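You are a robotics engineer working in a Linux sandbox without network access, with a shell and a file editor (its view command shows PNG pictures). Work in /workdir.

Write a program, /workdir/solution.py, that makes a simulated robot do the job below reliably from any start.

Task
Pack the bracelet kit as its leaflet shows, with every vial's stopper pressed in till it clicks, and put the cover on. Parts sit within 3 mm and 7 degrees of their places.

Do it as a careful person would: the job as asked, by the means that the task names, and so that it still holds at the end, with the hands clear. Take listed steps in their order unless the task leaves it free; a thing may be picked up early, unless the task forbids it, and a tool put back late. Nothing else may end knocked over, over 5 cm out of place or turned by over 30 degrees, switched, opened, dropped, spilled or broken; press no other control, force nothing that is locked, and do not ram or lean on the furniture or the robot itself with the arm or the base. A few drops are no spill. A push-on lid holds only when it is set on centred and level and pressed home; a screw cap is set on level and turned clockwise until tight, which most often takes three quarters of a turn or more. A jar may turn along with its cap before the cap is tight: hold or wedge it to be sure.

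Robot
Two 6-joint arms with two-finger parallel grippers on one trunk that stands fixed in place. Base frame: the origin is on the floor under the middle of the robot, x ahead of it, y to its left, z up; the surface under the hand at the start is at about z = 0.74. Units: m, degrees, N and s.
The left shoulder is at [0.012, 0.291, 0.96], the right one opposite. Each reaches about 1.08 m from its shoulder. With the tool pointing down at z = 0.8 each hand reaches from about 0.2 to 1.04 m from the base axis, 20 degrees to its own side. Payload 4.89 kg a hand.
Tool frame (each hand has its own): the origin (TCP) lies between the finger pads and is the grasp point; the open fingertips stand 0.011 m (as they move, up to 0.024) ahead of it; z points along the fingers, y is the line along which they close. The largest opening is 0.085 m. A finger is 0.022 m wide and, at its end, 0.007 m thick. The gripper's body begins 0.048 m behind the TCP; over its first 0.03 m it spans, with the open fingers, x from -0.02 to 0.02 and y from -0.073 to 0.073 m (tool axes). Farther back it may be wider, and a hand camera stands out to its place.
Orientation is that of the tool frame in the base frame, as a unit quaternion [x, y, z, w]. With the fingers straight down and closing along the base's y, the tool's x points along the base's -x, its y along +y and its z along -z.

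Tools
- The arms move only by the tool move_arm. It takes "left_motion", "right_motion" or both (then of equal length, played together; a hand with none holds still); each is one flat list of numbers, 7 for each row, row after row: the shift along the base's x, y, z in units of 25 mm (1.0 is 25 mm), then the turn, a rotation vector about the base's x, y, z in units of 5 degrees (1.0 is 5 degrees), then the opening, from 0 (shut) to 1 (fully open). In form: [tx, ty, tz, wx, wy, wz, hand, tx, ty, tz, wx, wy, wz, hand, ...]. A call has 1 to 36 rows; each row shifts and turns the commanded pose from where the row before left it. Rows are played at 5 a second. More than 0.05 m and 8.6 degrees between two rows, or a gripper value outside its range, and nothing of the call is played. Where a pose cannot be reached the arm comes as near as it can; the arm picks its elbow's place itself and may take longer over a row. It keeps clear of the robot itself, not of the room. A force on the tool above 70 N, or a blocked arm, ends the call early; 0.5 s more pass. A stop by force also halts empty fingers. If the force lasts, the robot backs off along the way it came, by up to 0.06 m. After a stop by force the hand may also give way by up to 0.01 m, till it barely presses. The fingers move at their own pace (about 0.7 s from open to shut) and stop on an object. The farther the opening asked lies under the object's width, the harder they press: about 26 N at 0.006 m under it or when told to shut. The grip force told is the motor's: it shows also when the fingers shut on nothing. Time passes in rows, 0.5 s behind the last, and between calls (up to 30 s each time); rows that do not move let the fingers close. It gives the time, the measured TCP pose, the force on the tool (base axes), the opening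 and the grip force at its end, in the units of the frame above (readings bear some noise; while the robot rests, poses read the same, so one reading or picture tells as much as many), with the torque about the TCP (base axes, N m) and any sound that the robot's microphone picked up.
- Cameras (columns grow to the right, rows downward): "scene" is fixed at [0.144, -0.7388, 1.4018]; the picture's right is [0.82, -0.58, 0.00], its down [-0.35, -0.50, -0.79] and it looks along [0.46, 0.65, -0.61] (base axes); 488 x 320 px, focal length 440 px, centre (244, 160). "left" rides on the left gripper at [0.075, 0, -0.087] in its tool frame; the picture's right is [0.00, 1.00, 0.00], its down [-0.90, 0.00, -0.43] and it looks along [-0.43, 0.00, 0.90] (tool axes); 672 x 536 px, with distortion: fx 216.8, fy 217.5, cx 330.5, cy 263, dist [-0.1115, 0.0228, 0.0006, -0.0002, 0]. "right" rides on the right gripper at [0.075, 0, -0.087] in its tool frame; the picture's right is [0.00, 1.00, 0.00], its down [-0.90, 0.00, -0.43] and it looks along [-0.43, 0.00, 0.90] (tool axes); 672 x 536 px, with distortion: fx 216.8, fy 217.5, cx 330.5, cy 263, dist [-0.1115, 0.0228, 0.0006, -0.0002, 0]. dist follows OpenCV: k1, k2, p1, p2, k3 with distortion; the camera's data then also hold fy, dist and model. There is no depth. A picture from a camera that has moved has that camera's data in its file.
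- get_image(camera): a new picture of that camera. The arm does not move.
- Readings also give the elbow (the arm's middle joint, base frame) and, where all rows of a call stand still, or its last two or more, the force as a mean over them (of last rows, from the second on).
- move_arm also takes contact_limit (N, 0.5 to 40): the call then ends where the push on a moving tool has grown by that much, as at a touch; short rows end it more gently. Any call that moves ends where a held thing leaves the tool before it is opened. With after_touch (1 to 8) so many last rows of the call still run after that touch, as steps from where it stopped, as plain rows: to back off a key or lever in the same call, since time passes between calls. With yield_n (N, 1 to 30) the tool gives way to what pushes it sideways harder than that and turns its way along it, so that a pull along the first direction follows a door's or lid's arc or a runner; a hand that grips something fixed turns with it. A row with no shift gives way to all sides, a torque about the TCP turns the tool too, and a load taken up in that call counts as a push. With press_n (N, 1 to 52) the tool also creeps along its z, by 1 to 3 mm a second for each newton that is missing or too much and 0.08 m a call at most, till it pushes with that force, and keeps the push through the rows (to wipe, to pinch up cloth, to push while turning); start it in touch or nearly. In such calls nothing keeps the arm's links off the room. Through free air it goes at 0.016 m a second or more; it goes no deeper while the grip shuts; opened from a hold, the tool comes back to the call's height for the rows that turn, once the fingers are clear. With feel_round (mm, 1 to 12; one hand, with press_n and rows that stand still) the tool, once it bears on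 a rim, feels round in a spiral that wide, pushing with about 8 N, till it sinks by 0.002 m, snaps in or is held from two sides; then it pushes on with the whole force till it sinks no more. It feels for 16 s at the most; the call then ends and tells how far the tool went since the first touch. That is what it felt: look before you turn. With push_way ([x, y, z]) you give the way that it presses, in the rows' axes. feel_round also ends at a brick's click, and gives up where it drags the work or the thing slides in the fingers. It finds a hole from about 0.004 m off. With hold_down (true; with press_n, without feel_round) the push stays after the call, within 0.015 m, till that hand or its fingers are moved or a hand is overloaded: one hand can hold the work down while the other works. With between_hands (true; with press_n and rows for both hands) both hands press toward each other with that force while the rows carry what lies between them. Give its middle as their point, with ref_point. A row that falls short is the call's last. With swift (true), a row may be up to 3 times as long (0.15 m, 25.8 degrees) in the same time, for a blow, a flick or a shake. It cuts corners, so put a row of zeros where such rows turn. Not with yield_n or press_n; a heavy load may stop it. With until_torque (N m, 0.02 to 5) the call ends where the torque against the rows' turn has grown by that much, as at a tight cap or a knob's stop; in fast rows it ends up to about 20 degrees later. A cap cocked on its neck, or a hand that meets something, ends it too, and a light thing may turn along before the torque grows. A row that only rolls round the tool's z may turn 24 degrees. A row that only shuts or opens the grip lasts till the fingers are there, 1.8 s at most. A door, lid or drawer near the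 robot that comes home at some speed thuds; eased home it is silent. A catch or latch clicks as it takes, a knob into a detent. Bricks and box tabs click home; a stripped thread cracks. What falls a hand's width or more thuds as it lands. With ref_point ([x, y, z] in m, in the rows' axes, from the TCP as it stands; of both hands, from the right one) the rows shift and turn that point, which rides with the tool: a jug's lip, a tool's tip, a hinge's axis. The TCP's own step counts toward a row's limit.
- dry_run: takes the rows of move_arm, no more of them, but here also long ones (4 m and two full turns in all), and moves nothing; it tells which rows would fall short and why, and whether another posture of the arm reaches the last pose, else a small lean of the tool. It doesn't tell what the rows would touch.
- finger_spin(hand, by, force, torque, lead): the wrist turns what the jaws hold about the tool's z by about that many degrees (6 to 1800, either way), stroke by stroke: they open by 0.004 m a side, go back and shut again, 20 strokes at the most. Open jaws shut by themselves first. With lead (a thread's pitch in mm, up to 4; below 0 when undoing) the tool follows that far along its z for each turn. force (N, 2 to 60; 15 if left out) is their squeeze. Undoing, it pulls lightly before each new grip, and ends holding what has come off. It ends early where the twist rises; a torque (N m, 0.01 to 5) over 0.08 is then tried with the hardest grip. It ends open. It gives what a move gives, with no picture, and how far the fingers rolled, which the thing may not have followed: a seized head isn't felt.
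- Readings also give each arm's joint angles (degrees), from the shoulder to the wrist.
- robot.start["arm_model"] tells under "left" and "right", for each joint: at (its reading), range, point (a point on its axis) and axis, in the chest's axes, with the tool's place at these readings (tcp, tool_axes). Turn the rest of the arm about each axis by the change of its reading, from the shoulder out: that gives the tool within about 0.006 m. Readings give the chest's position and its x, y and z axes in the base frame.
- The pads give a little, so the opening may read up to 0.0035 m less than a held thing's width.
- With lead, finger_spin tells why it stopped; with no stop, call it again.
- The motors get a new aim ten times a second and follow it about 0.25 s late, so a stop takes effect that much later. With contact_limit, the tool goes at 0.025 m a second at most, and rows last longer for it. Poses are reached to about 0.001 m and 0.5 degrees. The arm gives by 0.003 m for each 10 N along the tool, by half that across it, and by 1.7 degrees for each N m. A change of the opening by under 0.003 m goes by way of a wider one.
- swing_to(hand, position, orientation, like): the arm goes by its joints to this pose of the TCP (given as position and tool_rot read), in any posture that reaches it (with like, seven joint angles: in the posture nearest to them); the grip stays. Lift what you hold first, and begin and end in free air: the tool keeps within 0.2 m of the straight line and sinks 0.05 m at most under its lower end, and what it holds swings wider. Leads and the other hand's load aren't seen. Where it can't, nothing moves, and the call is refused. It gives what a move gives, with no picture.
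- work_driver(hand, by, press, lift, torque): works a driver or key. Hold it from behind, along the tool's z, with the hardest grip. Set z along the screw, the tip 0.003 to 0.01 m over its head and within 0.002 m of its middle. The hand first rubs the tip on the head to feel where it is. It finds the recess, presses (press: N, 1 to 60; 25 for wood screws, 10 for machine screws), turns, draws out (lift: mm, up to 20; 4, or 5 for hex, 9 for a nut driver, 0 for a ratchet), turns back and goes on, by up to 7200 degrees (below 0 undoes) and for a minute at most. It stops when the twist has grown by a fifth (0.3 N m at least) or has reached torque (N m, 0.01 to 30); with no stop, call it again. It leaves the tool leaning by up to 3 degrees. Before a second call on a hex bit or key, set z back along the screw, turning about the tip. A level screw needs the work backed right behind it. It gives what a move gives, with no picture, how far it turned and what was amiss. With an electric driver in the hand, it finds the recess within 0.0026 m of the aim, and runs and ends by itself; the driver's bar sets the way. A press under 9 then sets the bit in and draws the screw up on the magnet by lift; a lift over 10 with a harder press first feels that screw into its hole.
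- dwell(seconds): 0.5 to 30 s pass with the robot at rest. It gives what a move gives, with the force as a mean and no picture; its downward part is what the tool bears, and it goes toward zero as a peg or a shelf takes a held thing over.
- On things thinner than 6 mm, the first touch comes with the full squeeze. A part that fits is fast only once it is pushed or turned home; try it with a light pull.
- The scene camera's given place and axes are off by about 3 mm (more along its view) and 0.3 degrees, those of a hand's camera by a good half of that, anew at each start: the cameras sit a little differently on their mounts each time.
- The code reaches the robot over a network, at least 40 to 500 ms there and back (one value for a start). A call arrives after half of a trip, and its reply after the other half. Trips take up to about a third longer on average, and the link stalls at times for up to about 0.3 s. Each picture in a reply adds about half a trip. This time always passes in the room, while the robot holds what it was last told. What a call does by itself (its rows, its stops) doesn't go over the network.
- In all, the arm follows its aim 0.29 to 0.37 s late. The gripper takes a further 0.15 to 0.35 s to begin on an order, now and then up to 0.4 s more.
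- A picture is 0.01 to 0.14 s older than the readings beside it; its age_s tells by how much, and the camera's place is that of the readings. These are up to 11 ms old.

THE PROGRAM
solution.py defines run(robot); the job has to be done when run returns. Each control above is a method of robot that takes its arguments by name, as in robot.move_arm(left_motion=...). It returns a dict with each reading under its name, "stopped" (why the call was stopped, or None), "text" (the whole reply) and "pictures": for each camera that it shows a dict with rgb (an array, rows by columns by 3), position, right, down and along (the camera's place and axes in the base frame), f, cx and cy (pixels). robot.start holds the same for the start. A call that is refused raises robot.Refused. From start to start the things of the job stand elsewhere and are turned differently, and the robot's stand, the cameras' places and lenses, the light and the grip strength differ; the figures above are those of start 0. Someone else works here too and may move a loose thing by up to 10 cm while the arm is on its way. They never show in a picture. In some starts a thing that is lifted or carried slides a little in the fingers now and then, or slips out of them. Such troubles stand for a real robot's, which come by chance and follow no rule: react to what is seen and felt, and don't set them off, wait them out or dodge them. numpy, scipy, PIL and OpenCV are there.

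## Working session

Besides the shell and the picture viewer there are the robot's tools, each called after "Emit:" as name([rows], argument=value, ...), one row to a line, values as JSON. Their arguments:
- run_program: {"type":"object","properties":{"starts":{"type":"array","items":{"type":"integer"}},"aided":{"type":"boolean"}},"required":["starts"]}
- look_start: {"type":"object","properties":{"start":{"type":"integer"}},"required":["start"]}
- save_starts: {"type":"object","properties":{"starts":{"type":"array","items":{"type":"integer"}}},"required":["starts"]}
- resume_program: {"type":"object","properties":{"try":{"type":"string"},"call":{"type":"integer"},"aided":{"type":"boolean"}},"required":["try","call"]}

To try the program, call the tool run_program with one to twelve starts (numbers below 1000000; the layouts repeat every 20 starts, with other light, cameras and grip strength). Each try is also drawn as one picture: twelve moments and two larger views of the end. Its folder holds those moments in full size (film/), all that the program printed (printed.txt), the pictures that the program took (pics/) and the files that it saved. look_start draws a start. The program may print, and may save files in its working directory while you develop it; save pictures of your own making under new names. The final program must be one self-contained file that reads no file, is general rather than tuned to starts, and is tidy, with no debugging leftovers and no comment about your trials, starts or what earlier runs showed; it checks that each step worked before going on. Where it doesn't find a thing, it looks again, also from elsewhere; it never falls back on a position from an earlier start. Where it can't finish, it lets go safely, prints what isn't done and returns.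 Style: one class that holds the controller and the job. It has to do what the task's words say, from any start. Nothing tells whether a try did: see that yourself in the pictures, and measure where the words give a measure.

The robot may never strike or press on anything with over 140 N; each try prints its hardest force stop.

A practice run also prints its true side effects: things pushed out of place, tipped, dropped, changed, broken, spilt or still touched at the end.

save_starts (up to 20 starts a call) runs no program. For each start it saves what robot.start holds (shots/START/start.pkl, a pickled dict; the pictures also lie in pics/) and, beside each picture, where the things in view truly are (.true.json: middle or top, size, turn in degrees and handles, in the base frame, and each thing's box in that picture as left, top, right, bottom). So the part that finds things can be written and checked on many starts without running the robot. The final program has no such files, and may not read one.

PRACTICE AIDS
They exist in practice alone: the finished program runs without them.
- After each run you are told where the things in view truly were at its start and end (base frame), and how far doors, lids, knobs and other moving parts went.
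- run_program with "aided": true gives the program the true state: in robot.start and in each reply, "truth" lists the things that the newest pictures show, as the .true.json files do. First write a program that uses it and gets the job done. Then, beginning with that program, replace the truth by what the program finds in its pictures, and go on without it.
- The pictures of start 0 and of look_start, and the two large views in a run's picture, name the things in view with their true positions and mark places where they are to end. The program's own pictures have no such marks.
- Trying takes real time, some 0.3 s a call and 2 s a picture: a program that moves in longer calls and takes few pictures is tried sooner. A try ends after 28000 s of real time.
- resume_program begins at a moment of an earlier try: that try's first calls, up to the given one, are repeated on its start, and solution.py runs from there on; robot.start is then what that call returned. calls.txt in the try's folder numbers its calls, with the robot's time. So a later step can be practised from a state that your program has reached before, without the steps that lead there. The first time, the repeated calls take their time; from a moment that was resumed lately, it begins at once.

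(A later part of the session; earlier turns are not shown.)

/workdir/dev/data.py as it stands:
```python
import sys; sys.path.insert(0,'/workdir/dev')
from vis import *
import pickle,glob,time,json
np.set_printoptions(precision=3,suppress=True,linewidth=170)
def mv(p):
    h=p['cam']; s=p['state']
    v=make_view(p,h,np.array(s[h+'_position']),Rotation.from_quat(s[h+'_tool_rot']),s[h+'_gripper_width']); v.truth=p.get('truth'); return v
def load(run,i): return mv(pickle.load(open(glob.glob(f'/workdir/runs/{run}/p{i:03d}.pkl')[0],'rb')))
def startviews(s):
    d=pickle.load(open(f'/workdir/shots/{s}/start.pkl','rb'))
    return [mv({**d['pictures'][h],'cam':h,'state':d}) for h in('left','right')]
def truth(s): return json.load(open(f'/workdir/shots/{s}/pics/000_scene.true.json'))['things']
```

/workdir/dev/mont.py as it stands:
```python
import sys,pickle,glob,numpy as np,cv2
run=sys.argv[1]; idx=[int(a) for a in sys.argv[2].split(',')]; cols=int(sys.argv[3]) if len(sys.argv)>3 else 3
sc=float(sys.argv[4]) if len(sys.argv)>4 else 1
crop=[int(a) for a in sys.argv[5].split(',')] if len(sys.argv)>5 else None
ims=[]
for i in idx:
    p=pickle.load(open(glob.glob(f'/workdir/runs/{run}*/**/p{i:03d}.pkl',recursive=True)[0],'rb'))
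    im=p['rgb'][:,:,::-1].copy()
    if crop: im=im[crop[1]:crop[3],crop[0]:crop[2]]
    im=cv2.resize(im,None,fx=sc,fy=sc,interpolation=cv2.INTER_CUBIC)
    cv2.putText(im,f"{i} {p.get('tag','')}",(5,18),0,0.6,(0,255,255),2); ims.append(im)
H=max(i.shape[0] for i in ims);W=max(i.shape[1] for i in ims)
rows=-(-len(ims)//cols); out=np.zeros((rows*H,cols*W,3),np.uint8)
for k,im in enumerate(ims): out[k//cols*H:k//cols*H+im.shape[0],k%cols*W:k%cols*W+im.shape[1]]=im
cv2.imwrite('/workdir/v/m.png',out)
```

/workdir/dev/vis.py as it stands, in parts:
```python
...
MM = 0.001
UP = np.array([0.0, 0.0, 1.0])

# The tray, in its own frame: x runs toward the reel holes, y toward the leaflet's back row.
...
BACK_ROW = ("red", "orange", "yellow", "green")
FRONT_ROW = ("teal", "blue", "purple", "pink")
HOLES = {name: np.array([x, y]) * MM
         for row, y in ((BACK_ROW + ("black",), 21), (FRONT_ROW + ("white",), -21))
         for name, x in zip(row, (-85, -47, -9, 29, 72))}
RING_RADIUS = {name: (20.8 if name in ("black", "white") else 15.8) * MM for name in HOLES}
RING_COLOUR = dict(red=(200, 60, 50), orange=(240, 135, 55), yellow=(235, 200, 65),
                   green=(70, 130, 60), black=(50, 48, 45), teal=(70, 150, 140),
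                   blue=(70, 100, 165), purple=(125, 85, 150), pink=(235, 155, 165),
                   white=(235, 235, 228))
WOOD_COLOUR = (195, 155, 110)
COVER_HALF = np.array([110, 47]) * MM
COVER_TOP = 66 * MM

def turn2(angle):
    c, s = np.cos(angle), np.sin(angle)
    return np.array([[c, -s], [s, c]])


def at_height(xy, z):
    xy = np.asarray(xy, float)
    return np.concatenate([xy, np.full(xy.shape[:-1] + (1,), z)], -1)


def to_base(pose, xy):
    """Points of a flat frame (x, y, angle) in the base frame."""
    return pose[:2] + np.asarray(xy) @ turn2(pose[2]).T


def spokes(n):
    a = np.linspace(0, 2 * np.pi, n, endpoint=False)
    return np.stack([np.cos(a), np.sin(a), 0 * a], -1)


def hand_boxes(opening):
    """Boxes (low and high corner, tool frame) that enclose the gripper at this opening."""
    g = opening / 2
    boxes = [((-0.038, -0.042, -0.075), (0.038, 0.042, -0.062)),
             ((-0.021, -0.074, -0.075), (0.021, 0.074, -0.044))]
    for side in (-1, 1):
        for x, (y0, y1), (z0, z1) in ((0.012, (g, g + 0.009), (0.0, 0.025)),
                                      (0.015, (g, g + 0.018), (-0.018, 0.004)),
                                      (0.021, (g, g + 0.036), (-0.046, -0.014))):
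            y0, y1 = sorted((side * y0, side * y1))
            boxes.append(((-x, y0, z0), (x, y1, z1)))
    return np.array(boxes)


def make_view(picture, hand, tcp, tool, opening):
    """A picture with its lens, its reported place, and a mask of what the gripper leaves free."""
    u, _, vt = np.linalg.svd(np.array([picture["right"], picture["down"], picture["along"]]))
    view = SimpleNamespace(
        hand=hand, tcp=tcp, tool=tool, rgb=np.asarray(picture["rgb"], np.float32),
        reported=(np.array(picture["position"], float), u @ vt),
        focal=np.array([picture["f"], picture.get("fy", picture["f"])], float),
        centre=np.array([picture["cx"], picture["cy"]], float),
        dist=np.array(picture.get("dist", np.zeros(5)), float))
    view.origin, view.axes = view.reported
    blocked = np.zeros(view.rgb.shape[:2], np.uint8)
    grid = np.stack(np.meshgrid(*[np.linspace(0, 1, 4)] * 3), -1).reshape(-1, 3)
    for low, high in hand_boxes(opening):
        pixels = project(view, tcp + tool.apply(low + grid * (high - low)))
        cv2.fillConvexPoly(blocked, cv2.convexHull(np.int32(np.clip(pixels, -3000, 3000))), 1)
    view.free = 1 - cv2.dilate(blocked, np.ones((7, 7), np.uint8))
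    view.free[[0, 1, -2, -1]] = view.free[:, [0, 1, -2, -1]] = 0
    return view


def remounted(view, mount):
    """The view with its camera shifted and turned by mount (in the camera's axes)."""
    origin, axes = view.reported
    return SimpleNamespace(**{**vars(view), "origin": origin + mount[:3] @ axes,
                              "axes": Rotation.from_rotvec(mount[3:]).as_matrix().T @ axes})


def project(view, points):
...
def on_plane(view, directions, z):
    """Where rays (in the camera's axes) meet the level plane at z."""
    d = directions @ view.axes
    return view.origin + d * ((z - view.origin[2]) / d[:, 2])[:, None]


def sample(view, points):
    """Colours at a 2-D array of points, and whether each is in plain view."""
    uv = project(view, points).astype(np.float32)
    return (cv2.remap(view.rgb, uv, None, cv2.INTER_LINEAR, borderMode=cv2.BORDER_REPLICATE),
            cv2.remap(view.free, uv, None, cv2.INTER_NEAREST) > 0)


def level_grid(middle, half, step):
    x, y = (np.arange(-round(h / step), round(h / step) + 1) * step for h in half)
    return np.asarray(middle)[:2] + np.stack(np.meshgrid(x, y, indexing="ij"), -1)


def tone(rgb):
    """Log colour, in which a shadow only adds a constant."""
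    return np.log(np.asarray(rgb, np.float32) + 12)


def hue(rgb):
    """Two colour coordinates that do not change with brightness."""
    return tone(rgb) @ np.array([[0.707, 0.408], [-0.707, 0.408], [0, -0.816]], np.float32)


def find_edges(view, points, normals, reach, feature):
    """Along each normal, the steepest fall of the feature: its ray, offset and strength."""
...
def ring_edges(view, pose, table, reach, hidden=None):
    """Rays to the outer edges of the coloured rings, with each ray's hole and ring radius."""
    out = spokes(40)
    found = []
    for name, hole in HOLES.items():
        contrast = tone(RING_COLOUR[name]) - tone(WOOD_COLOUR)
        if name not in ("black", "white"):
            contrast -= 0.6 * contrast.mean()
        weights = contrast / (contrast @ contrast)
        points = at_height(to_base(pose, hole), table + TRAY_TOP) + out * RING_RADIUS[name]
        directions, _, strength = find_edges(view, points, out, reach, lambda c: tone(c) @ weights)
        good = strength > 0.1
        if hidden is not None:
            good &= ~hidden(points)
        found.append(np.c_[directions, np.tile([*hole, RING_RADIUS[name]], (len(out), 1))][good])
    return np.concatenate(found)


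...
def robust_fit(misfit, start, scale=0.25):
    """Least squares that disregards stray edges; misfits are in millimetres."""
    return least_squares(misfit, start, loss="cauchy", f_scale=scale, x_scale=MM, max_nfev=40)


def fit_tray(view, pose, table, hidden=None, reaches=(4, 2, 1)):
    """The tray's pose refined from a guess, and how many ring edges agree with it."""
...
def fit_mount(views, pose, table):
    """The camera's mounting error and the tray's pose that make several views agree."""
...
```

View /workdir/v/m.png

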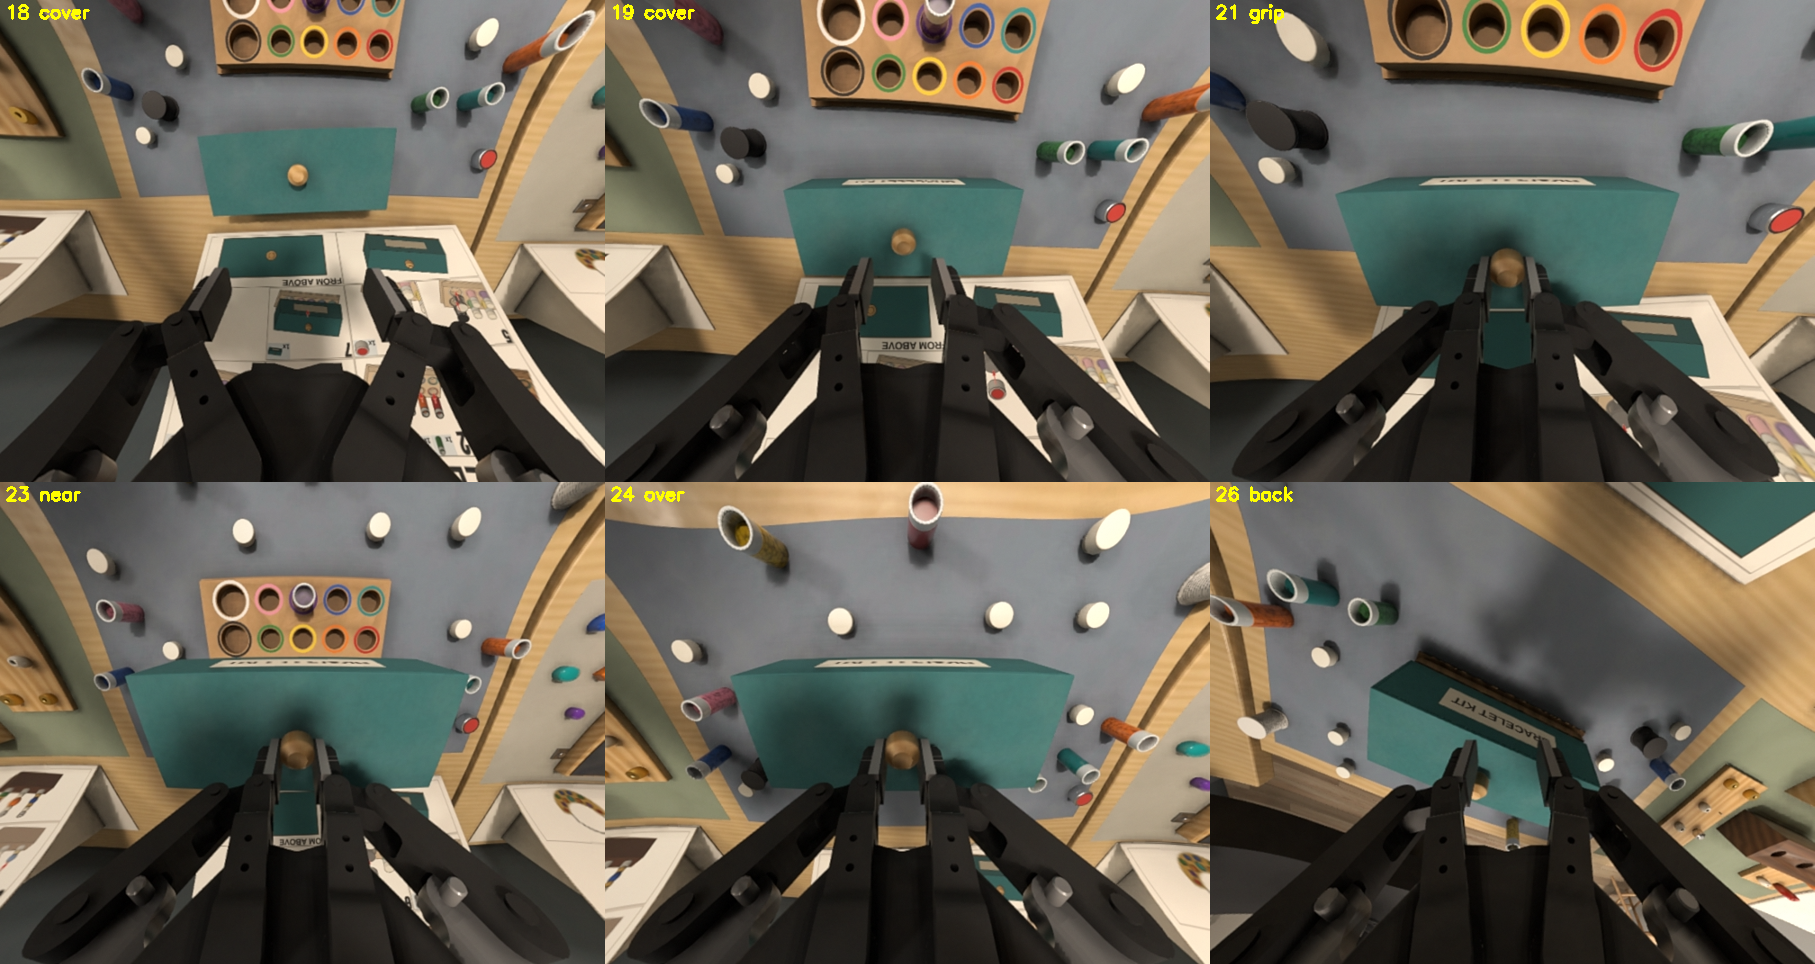

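```bash
cd /workdir && cat > dev/t6.py <<'E'
from data import *
def ld(run,i):
    p=pickle.load(open(glob.glob(f'/workdir/runs/{run}/p{i:03d}.pkl')[0],'rb')); return remounted(mv(p),p['mount'])
ims=[]
for i in (18,19):
    v=ld('008_start0',i); S=4
    im=cv2.resize(v.rgb[:,:,::-1].astype(np.uint8),None,fx=S,fy=S,interpolation=cv2.INTER_CUBIC)
    C=np.array([0.691,-0.081,np.radians(-88)])
    for z,col in ((0.74,(0,0,255)),(0.806,(0,255,255))):
        c=np.array([[1,1],[1,-1],[-1,-1],[-1,1],[1,1]])*COVER_HALF
        pts=np.concatenate([np.linspace(c[k],c[k+1],30) for k in range(4)])
        for u in project(v,at_height(to_base(C,pts),z)): cv2.circle(im,tuple(np.int32((u+0.5)*S)),1,col,-1)
    for u in project(v,at_height(C[:2],0.826)+spokes(20)*0.011): cv2.circle(im,tuple(np.int32((u+0.5)*S)),1,(255,0,0),-1)
    ims.append(im[(120 if i==18 else 180)*S:(260 if i==18 else 320)*S,180*S:490*S])
cv2.imwrite('/workdir/v/m.png',np.vstack(ims))
E
cd dev && python3 t6.py
```

```text
(no output)
```

View /workdir/v/m.png

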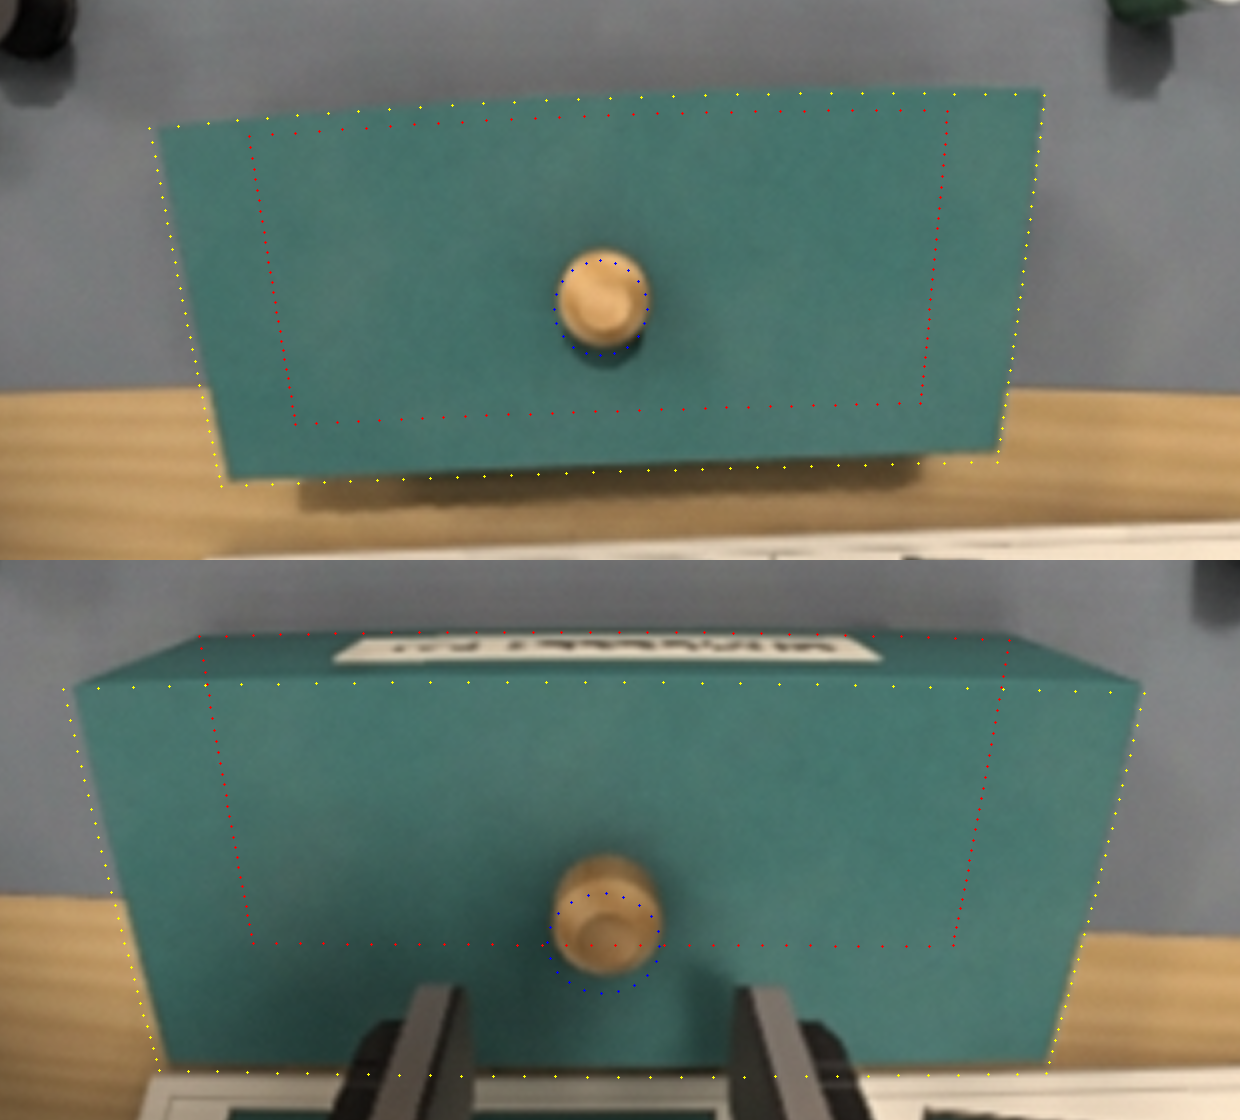

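```bash
cd /workdir && cat > dev/t7.py <<'E'
from data import *
def ld(run,i):
    p=pickle.load(open(glob.glob(f'/workdir/runs/{run}/p{i:03d}.pkl')[0],'rb')); return remounted(mv(p),p['mount'])
V=[ld('008_start0',i) for i in (18,19,20)]
x=np.array([0.690,-0.080,np.radians(-88),0.110,0.047,0.804])
def change(rgb):
    c=np.linalg.norm(np.gradient(gaussian_filter1d(rgb,2,axis=1),axis=1),axis=-1); return -np.cumsum(c,axis=1)/200
for reach in (3,1.5,1):
    E=[]
    for v in V:
        for axis,sign in ((0,1),(0,-1),(1,1),(1,-1)):
            xy=np.zeros((40,2)); xy[:,axis]=sign*x[3+axis]; xy[:,1-axis]=np.linspace(-.95,.95,40)*x[4-axis]
            out=np.tile(at_height(sign*turn2(x[2])[:,axis],0),(40,1))
            d,_,s=find_edges(v,at_height(to_base(x,xy),x[5]),out,reach*MM,change)
            E.append((v,axis,sign,d[s>0.01]))
    def mis(p): return [(sign*((on_plane(v,d,p[5])[:,:2]-p[:2])@turn2(p[2]))[:,axis]-p[3+axis])/MM for v,axis,sign,d in E]
    f=robust_fit(lambda p:np.concatenate(mis(p)),x,0.3); x=f.x
    print(x*1000,[(len(m),round(float(np.median(m)),2) if len(m) else None) for m in mis(x)])
E
cd dev && python3 t7.py; cd ..; python3 dev/mont.py 008 26 1 3 130,160,520,400
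```

```text
[  689.7     -80.056 -1529.767   109.856    46.754   803.784] [(40, 0.11), (40, -0.04), (40, -0.02), (40, -0.05), (39, 0.04), (38, -0.3), (10, 3.1), (22, 0.19), (33, -0.19), (34, 0.26), (8, 2.87), (29, 0.91)]
[  689.711   -80.054 -1529.646   109.805    46.728   803.89 ] [(40, 0.15), (40, -0.0), (40, -0.03), (40, -0.05), (39, 0.13), (39, -0.17), (9, 0.09), (39, 0.2), (33, -0.2), (35, 0.25), (8, 0.06), (38, -0.17)]
[  689.722   -80.053 -1529.509   109.829    46.735   803.837] [(40, 0.15), (40, -0.0), (40, -0.14), (40, -0.0), (39, 0.01), (39, -0.29), (9, 0.17), (38, 0.15), (34, -0.13), (35, 0.18), (8, 0.04), (39, -0.16)]
```

View /workdir/v/m.png

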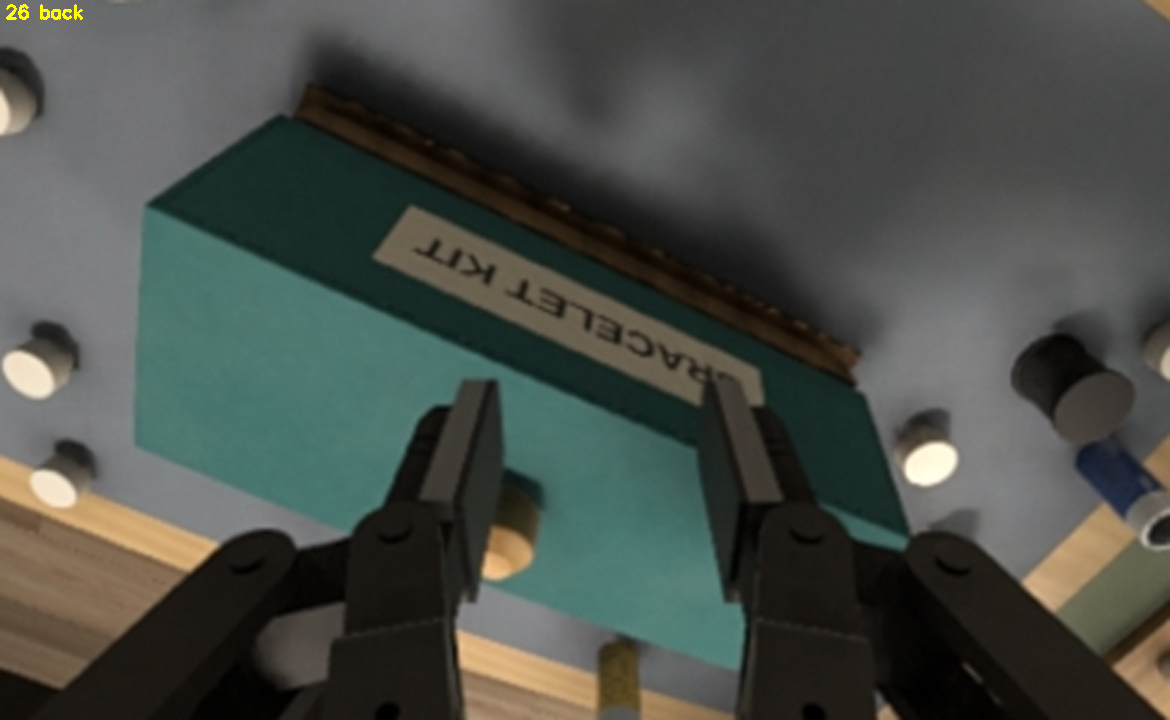

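```bash
cd /workdir
cat > dev/t8.py <<'E'
from data import *
def ld(run,i):
    p=pickle.load(open(glob.glob(f'/workdir/runs/{run}/p{i:03d}.pkl')[0],'rb')); return remounted(mv(p),p['mount'])
d=pickle.load(open('/workdir/shots/0/start.pkl','rb'))
for h in ('left','right'):
    m=d['arm_model'][h]; print(h,[(j['at'],j['range']) for j in (m['joints'] if 'joints' in m else m)])
ims=[]
for i in (0,5,6):
    v=ld('008_start0',i); im=v.rgb[:,:,::-1].astype(np.uint8).copy()
    im=np.uint8(255*(im/255)**0.6)
    c,_=cv2.findContours(1-v.free,cv2.RETR_LIST,cv2.CHAIN_APPROX_NONE); cv2.drawContours(im,c,-1,(0,255,255),1); ims.append(im[150:])
cv2.imwrite('/workdir/v/m.png',np.hstack(ims))
E
cd dev && python3 t8.py; cat t5.py
```

```text
from data import *
M=pickle.load(open('mounts.pkl','rb'))
for s in range(10):
    t=[t for t in truth(s) if 'cover' in t['name']][0]; o=''
    for i in (1,2,9,10):
        v=remounted(load(f'005_start{s}',i),M[s,'left' if i<8 else 'right'])
        p,sc=spot_cover(v,0.74,M[s,'tray'][:2],(0.3,0.4)); q,sh=fit_cover(v,p,0.74)
        o+=' | %.2f %s %.1f %s'%(sc,((q[:2]-t['centre'][:2])*1000).round(1),(np.degrees(q[2])-t['yaw']+90)%180-90,(sh*10).astype(int))
    print(s,o)Traceback (most recent call last):
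  File "/workdir/dev/t8.py", line 6, in <module>
    m=d['arm_model'][h]; print(h,[(j['at'],j['range']) for j in (m['joints'] if 'joints' in m else m)])
                                   ~^^^^^^
TypeError: string indices must be integers, not 'str'
```

View /workdir/v/m.png

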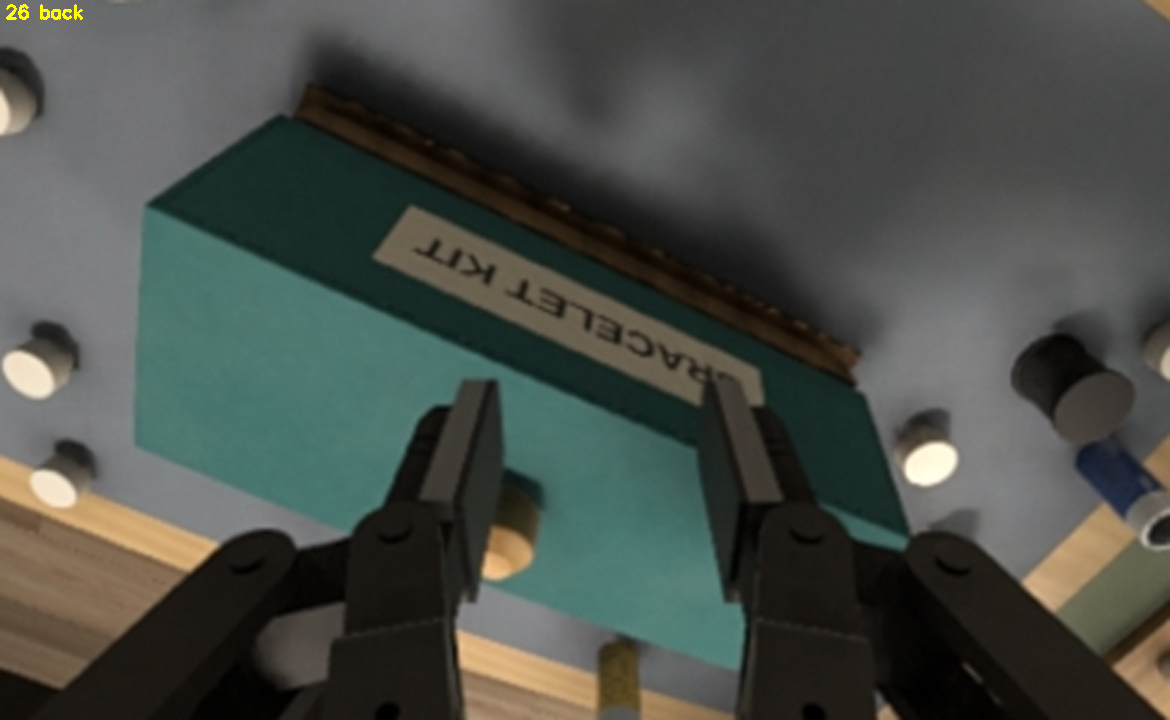

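```bash
cd /workdir/dev && sed -i "s/print(h,\[.*$/print(h,m)/" t8.py && python3 t8.py | cut -c1-1200
```

```text
left {'at': [20.55, 12.51, 0.0, 88.76, 101.27, 89.99, 20.57], 'range': [[-170.0, 170.0], [-95.0, 112.0], [0.0, 0.0], [2.0, 164.0], [-66.0, 273.0], [-170.0, 170.0], [-175.0, 175.0]], 'point': [[0.06, 0.42, 0.0], [0.0116, 0.2908, 0.0], [0.0116, 0.2908, 0.0], [0.1438, 0.3811, 0.4149], [0.5037, 0.2462, 0.3383], [0.4592, 0.1273, 0.3383], [0.5528, 0.0922, 0.2383]], 'axis': [[0.0, 0.0, -1.0], [0.351, 0.9364, 0.0], [0.0, 0.0, 0.0], [0.351, 0.9364, 0.0], [-0.351, -0.9364, 0.0], [0.9364, -0.351, -0.0001], [0.0002, 0.0002, 1.0]], 'slides': [False, False, False, False, False, False, False], 'tcp': [0.5528, 0.0921, 0.0962], 'tool_axes': [[-1.0, -0.0004, 0.0002], [-0.0004, 1.0, -0.0002], [-0.0002, -0.0002, -1.0]]}
right {'at': [-20.32, 10.93, 0.0, 98.35, 109.3, 89.98, -20.31], 'range': [[-170.0, 170.0], [-95.0, 112.0], [0.0, 0.0], [2.0, 164.0], [-66.0, 273.0], [-170.0, 170.0], [-175.0, 175.0]], 'point': [[0.06, -0.42, 0.0], [0.1079, -0.2906, 0.0], [0.1079, -0.2906, 0.0], [0.138, -0.4414, 0.4173], [0.485, -0.5699, 0.2879], [0.5291, -0.4509, 0.2879], [0.6229, -0.4856, 0.1879]], 'axis': [[0.0, 0.0, 1.0], [0.3473, 0.9377, 0.0], [0.0, 0.0, 0.0], [0.3473, 0.9377, 0.0], [-0.3473, -0.9377, 0.0], [-0.9378, 0.3473, -0.0004], [0.0005, 0.0003, -1.0]], 'slides': [False, False, False, False, False, False, False], 'tcp': [0.623, -0.4855, 0.0458], 'tool_axes': [[-1.0, 0.0003, -0.0005], [0.0003, 1.0, 0.0003], [0.0005, 0.0003, -1.0]]}
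```

View /workdir/v/m.png

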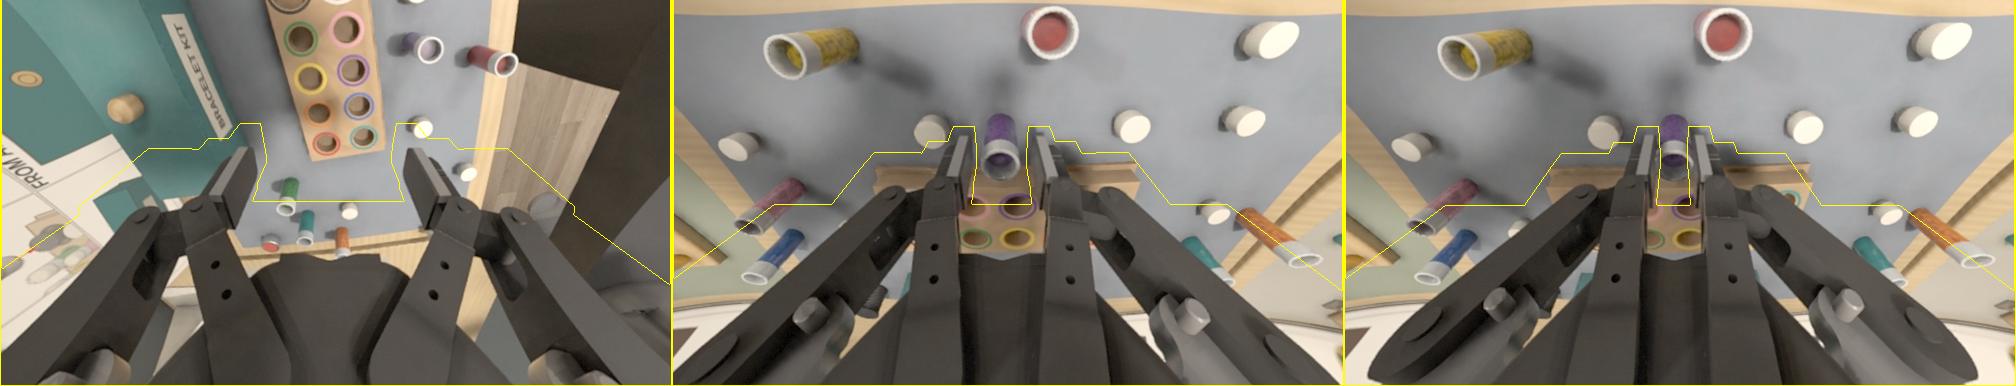

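```bash
cd /workdir/dev && python3 - <<'E'
s=open('vis.py').read()
a=s.index('def hand_boxes'); b=s.index('def make_view')
s=s[:a]+'''def fingertips(opening):
    """How far the fingertips stand ahead of the TCP."""
    return 0.024 - 0.013 * (opening / FULL_OPENING) ** 3


def hand_boxes(opening):
    """Boxes (low and high corner, tool frame) that enclose the gripper at this opening."""
    g, tip = opening / 2, fingertips(opening)
    boxes = [((-0.038, -0.042, -0.075), (0.038, 0.042, -0.066)),
             ((-0.021, -0.04, -0.075), (0.021, 0.04, -0.048))]
    for side in (-1, 1):
        for x, across, (z0, z1) in (
                (0.011, (g, g + 0.0075), (tip - 0.038, tip)),
                (0.011, (g + 0.005, g + 0.013), (tip - 0.038, tip - 0.006)),
                (0.014, (g + 0.004, g + 0.028), (tip - 0.055, tip - 0.036)),
                (0.019, (g / 2 + 0.004, g / 2 + 0.042), (-0.06, tip - 0.05)),
                (0.019, (0.03, g / 4 + 0.064), (-0.08, -0.046))):
            y0, y1 = sorted(side * y for y in across)
            boxes.append(((-x, y0, z0), (x, y1, z1)))
    return np.array(boxes)


'''+s[b:]
s=s.replace("UP = np.array([0.0, 0.0, 1.0])","UP = np.array([0.0, 0.0, 1.0])\nFULL_OPENING = 0.085")
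s=s.replace("np.ones((7, 7), np.uint8))","np.ones((3, 3), np.uint8))").replace("COVER_TOP = 66","COVER_TOP = 64")
open('vis.py','w').write(s)
E
python3 t8.py >/dev/null
cat > t9.py <<'E'
from data import *
import vis
M=pickle.load(open('mounts.pkl','rb'))
def edges(view,pose,mode):
    out=spokes(40); R={}
    for name,hole in HOLES.items():
        if mode=='log':
            c=tone(RING_COLOUR[name])-tone(WOOD_COLOUR)
            if name not in('black','white'): c-=0.6*c.mean()
            w=c/(c@c); f=lambda x:tone(x)@w
        else:
            c=np.subtract(RING_COLOUR[name],WOOD_COLOUR,dtype=float)
            if mode=='lin2' and name not in('black','white'):
                u=np.array(WOOD_COLOUR)/np.linalg.norm(WOOD_COLOUR); c-=0.9*(c@u)*u
            w=c/(c@c); f=lambda x:x@w
        pts=at_height(to_base(pose,hole),0.76)+out*RING_RADIUS[name]
        d,o,s=find_edges(view,pts,out,0.0012,f); g=s>0.1
        R[name]=(np.median(o[g])*1000,np.std(o[g])*1000,g.sum())
    return R
for mode in('log','lin','lin2'):
    A=[]
    for s in range(10):
        for i in (5,6,13,14):
            v=remounted(load(f'005_start{s}',i),M[s,'left' if i<8 else 'right']); p,n=fit_tray(v,M[s,'tray'],0.74)
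            A.append(list(edges(v,p,mode).values()))
    A=np.array(A); print(mode,list(HOLES)); print(np.nanmean(A,0).T); print(np.nanstd(A[:,:,0],0))
E
python3 t9.py 2>/dev/null
```

```text
log ['red', 'orange', 'yellow', 'green', 'black', 'teal', 'blue', 'purple', 'pink', 'white']
[[-0.311 -0.045  0.559 -0.276 -0.429 -0.279 -0.279 -0.154  0.306  0.352]
 [ 0.173  0.157  0.302  0.158  0.229  0.168  0.108  0.108  0.18   0.249]
 [40.    40.    38.725 40.    40.    40.    40.    40.    40.    37.45 ]]
[0.049 0.076 0.144 0.054 0.067 0.056 0.05  0.023 0.078 0.086]
lin ['red', 'orange', 'yellow', 'green', 'black', 'teal', 'blue', 'purple', 'pink', 'white']
[[-0.114  0.154  0.178 -0.071 -0.159 -0.043 -0.049 -0.013  0.169  0.191]
 [ 0.178  0.14   0.147  0.164  0.224  0.167  0.114  0.114  0.182  0.262]
 [40.    40.    40.    40.    39.95  40.    40.    40.    40.    39.55 ]]
[0.058 0.053 0.071 0.069 0.061 0.062 0.066 0.037 0.075 0.08 ]
lin2 ['red', 'orange', 'yellow', 'green', 'black', 'teal', 'blue', 'purple', 'pink', 'white']
[[-0.009  0.156  0.266  0.009 -0.159  0.12   0.189  0.203  0.167  0.191]
 [ 0.175  0.14   0.151  0.164  0.224  0.178  0.125  0.121  0.162  0.262]
 [40.    40.    40.    40.    39.95  40.    40.    40.    40.    39.55 ]]
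[0.042 0.049 0.089 0.034 0.061 0.065 0.065 0.07  0.052 0.08 ]
```

View /workdir/v/m.png

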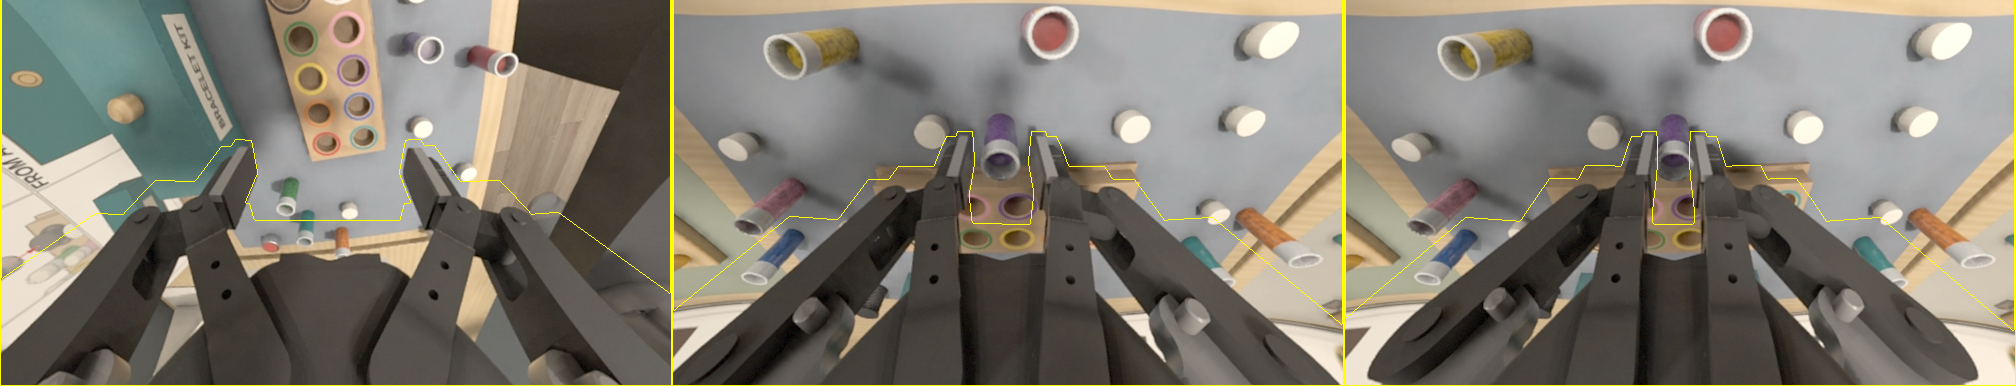

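```bash
cd /workdir/dev && python3 - <<'E'
s=open('vis.py').read()
old=s[s.index("        contrast = tone(RING_COLOUR[name]) - tone(WOOD_COLOUR)"):s.index("        weights = contrast / (contrast @ contrast)")]
s=s.replace(old,"        contrast = np.subtract(RING_COLOUR[name], WOOD_COLOUR, dtype=float)\n")
s=s.replace("lambda c: tone(c) @ weights)","lambda c: c @ weights)")
open('vis.py','w').write(s)
E
cat > t9.py <<'E'
from data import *
M={}
A=[]
old=pickle.load(open('mounts.pkl','rb'))
for s in range(10):
    o=''
    for h,i0 in (('left',4),('right',12)):
        V=[load(f'005_start{s}',i) for i in range(i0,i0+4)]
        p,m,e=fit_mount(V,old[s,'tray'],0.74); M[s,h]=m; M[s,'tray']=p
        o+=f' {h} e={e:.3f} m={(m*1000).round(1)} '+str([((fit_tray(remounted(v,m),p,0.74)[0]-p)[:2]*1000).round(2).tolist() for v in V])
        for v in V:
            v=remounted(v,m); q,n=fit_tray(v,p,0.74); E=ring_edges(v,q,0.74,0.001); P=(on_plane(v,E[:,:3],0.76)[:,:2]-q[:2])@turn2(q[2])
            row=[]
            for name,hole in HOLES.items():
                k=(np.abs(E[:,3:5]-hole)<1e-6).all(1)
                if k.sum()<36: row.append([np.nan]*3); continue
                f=robust_fit(lambda x:(np.linalg.norm(P[k]-x[:2],axis=1)-x[2])/MM,np.r_[hole,RING_RADIUS[name]]); row.append(f.x*1000)
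            A.append(row)
    if s<4: print(s,o)
print(np.nanmean(A,0).T); print(np.nanstd(A,0).T)
pickle.dump(M,open('mounts.pkl','wb'))
E
python3 t9.py
```

```text
0  left e=0.152 m=[ 1.6  0.5 -1.7  1.2 -2.7 -0.9] [[0.12, -0.0], [-0.05, 0.07], [-0.08, 0.07], [0.01, -0.12]] right e=0.149 m=[ 0.8 -1.5 -0.5 -1.2 -0.2 -2.6] [[-0.01, -0.01], [0.03, -0.09], [0.02, 0.11], [-0.02, -0.0]]
1  left e=0.149 m=[-0.8  0.1 -1.  -0.1 -0.3 -1.9] [[-0.03, -0.1], [0.07, -0.03], [0.05, 0.11], [-0.1, 0.01]] right e=0.148 m=[-0.5 -0.7 -1.1  0.3 -1.1  2.1] [[0.01, 0.01], [-0.01, 0.04], [-0.0, -0.04], [-0.0, -0.01]]
2  left e=0.149 m=[ 0.1 -0.3  0.5 -0.7 -4.2  0.9] [[0.06, -0.03], [-0.01, 0.01], [-0.03, 0.08], [-0.01, -0.05]] right e=0.149 m=[ 0.5 -1.  -0.6  1.9 -0.9  2.2] [[-0.0, -0.03], [0.02, 0.08], [0.01, -0.04], [-0.03, -0.0]]
3  left e=0.151 m=[ 1.   0.7  3.  -1.5 -0.4  1.2] [[-0.1, -0.03], [0.04, -0.03], [0.05, -0.02], [-0.02, 0.06]] right e=0.147 m=[ 0.5 -1.6  3.8 -0.2  1.7 -1.7] [[-0.09, 0.05], [0.01, -0.11], [0.06, -0.04], [0.02, 0.09]]
[[-85.005 -46.995  -9.011  29.005  71.997 -85.01  -46.996  -8.978  28.997  72.008]
 [ 20.988  20.984  21.034  20.988  20.931 -21.002 -20.993 -21.016 -20.946 -20.963]
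 [ 15.692  15.921  15.962  15.715  20.607  15.745  15.735  15.726  15.951  20.998]]
[[0.054 0.054 0.047 0.051 0.093 0.071 0.048 0.03  0.051 0.073]
 [0.053 0.05  0.045 0.04  0.044 0.035 0.031 0.034 0.064 0.051]
 [0.067 0.069 0.065 0.038 0.054 0.051 0.038 0.026 0.069 0.082]]
```

```bash
cd /workdir/dev && cat t3.py; cat > t10.py <<'E'
from data import *
M=pickle.load(open('mounts.pkl','rb'))
names=BACK_ROW+FRONT_ROW
rows=[]
for s in (0,3,8,9):
    V=[remounted(load(f'005_start{s}',i),M[s,'left' if i<8 else 'right']) for i in range(16)]
    T={t['name'].split()[0]:np.array(t['centre'][:2]) for t in truth(s) if 'bead' in t['name']}
    row=[]
    for n in names:
        xy=T[n]; sl=[np.linalg.norm(v.origin[:2]-xy)/(v.origin[2]-0.786) for v in V]; col=[]
        for k in np.argsort(sl):
            v=V[k]; u=project(v,at_height(xy,0.775))
            if not(25<u[0]<647 and 25<u[1]<511) or not v.free[int(u[1]),int(u[0])]: continue
            col.append(cv2.resize(cv2.getRectSubPix(v.rgb,(44,44),tuple(map(float,u))),None,fx=2.2,fy=2.2,interpolation=cv2.INTER_CUBIC))
            if len(col)==2: break
        while len(col)<2: col.append(col[0]*0)
        row.append(np.hstack(col))
    rows.append(np.hstack(row))
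cv2.imwrite('/workdir/v/m.png',np.clip(np.vstack(rows)[:,:,::-1],0,255).astype(np.uint8))
E
python3 t10.py
```

```text
from data import *
M=pickle.load(open('mounts.pkl','rb'))
N={'vial':8,'stopper':8,'white':1,'black':1,'tin':1}
H={}
for s in range(10):
    V=[remounted(load(f'005_start{s}',i),M[s,'left' if i<8 else 'right']) for i in (0,1,2,3,8,9,10,11)]
    t0=time.time(); F=find_parts(V,0.74,M[s,'tray'][:2],(0.3,0.45)); T=M[s,'tray']
    F=[f for f in F if (np.abs((f.xy-T[:2])@turn2(T[2]))>TRAY_HALF).any()]
    tr=truth(s); err=max(min([np.linalg.norm(f.xy-t['centre'][:2]) for f in F if f.kind in t['name']and f.score>.4]+[1]) for t in tr if 'kit' not in t['name'])
    print(s,round(time.time()-t0,1),round(err*1000,1),' | '.join(k+' '+' '.join('%.2f'%f.score for f in [f for f in F if f.kind==k][max(0,n-2):n+2]) for k,n in N.items()))
    for h,o in((0,4),(4,12)):
        v=remounted(load(f'005_start{s}',o+1),M[s,'left' if h==0 else 'right'])
        rgb,seen=sample(v,(at_height(to_base(T,HOLES['white']),0.76)+spokes(30)*0.0193)[None]); wood,_=sample(v,at_height(to_base(T,np.c_[np.linspace(-.09,.04,30),np.zeros(30)]),0.76)[None])
        print('     white',np.median(rgb[0],0),np.median(hue(rgb[0]),0),'wood',np.median(wood[0],0),np.median(hue(wood[0]),0))
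        for v in V[h:h+4]: v.cast=np.median(hue(wood[0]),0)-hue(WOOD_COLOUR)
    for t in tr:
        if 'bead' in t['name']:
            for v in V:
                x=vial_hue([v],np.array(t['centre'][:2]),0.74)
                if x is not None: H.setdefault(t['name'].split()[0],[]).append(np.r_[x,0])
            H[t['name'].split()[0]].append(np.r_[vial_hue(V,np.array(t['centre'][:2]),0.74),1])
im=np.full((800,800,3),255,np.uint8)
for k,v in H.items():
    v=np.array(v); print(k,v[v[:,2]==1,:2].mean(0),v[v[:,2]==1,:2].std(0))
    for x in v: cv2.circle(im,np.int32(400+x[:2]*300),5 if x[2] else 2,RING_COLOUR[k][::-1],-1)
cv2.circle(im,(400,400),4,(0,0,0),-1);cv2.imwrite('/workdir/v/m.png',im)
```

View /workdir/v/m.png

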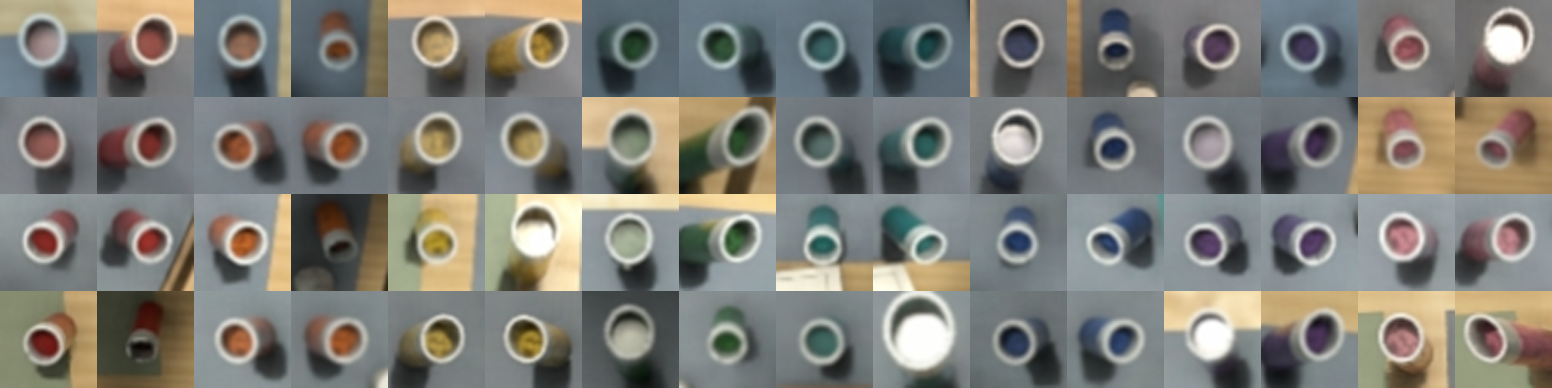

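```bash
cd /workdir/dev && cat > t11.py <<'E'
from data import *
M=pickle.load(open('mounts.pkl','rb'))
names=BACK_ROW+FRONT_ROW
def inside(v,xy,foot):
    disc=level_grid((0,0),(0.007,0.007),0.001).reshape(-1,2); disc=disc[np.linalg.norm(disc,axis=1)<0.0072]
    pts=at_height(xy+disc,foot+0.036); k=(0.046-0.036)/(v.origin[2]-foot-0.036)
    mouth=pts[:,:2]+k*(v.origin[:2]-pts[:,:2])
    rgb,seen=sample(v,pts[None]); ok=seen[0]&(np.linalg.norm(mouth-xy,axis=1)<0.0068)
    return np.median(rgb[0][ok],0) if ok.sum()>15 else None
def side(v,xy,foot):
    toward=v.origin[:2]-xy; slant=np.linalg.norm(toward)/(v.origin[2]-foot-0.02)
    if not 0.4<slant<1.6: return None
    a=np.arctan2(toward[1],toward[0])+np.radians(np.linspace(-45,45,7)); sd=xy+10.5*MM*np.stack([np.cos(a),np.sin(a)],-1)
    rgb,seen=sample(v,np.stack([at_height(sd,foot+h*MM) for h in range(10,28,2)]))
    return np.median(rgb[seen],0) if seen.mean()>.8 else None
D=[]
for s in range(10):
    V=[remounted(load(f'005_start{s}',i),M[s,'left' if i<8 else 'right']) for i in range(16)]; T=M[s,'tray']
    for o in (0,8):
        W=[]
        for v in V[o:o+8]:
            wood,sn=sample(v,at_height(to_base(T,np.c_[np.linspace(-.09,.04,30),np.zeros(30)]),0.76)[None]); W.append(np.median(wood[0],0) if sn.all() else [np.nan]*3)
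        W=np.array(W)
        if s<2: print(s,o,W.round(0).tolist())
        for v in V[o:o+8]: v.gain=np.nanmedian(W[4:],0)/WOOD_COLOUR
    for t in truth(s):
        if 'bead' in t['name']:
            xy=np.array(t['centre'][:2])
            D.append((s,t['name'].split()[0],*[np.array([c/v.gain for v in V if (c:=f(v,xy,0.74)) is not None]).reshape(-1,3) for f in (inside,side)]))
pickle.dump(D,open('cols.pkl','wb'))
im=np.full((800,1600,3),255,np.uint8)
for s,n,I,S in D:
    for X,x0 in ((I,350),(S,1150)):
        if not len(X): print('none',s,n,x0); continue
        h=hue(X)
        for x in h: cv2.circle(im,np.int32([x0,400]+x*300),2,RING_COLOUR[n][::-1],-1)
        k=np.argsort(-np.linalg.norm(h,axis=1))[:(len(h)+1)//2]
        cv2.circle(im,np.int32([x0,400]+np.median(h[k],0)*300),6,RING_COLOUR[n][::-1],2)
        cv2.circle(im,(x0,400),4,(0,0,0),-1)
cv2.imwrite('/workdir/v/m.png',im[150:750])
E
python3 t11.py
```

```text
0 0 [[158.0, 137.0, 99.0], [184.0, 160.0, 115.0], [160.0, 139.0, 100.0], [162.0, 141.0, 101.0], [145.0, 127.0, 91.0], [157.0, 136.0, 98.0], [149.0, 130.0, 93.0], [147.0, 128.0, 92.0]]
0 8 [[211.0, 160.0, 106.0], [210.0, 159.0, 105.0], [189.0, 143.0, 94.0], [199.0, 151.0, 99.0], [150.0, 112.0, 72.0], [202.0, 152.0, 101.0], [190.0, 143.0, 94.0], [210.0, 159.0, 105.0]]
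1 0 [[208.0, 168.0, 122.0], [218.0, 176.0, 128.0], [212.0, 171.0, 124.0], [200.0, 162.0, 117.0], [177.0, 142.0, 101.0], [202.0, 163.0, 118.0], [207.0, 168.0, 122.0], [157.0, 124.0, 88.0]]
1 8 [[209.0, 170.0, 123.0], [179.0, 145.0, 105.0], [191.0, 155.0, 112.0], [206.0, 166.0, 121.0], [191.0, 155.0, 109.0], [208.0, 168.0, 123.0], [203.0, 165.0, 120.0], [212.0, 172.0, 125.0]]
```

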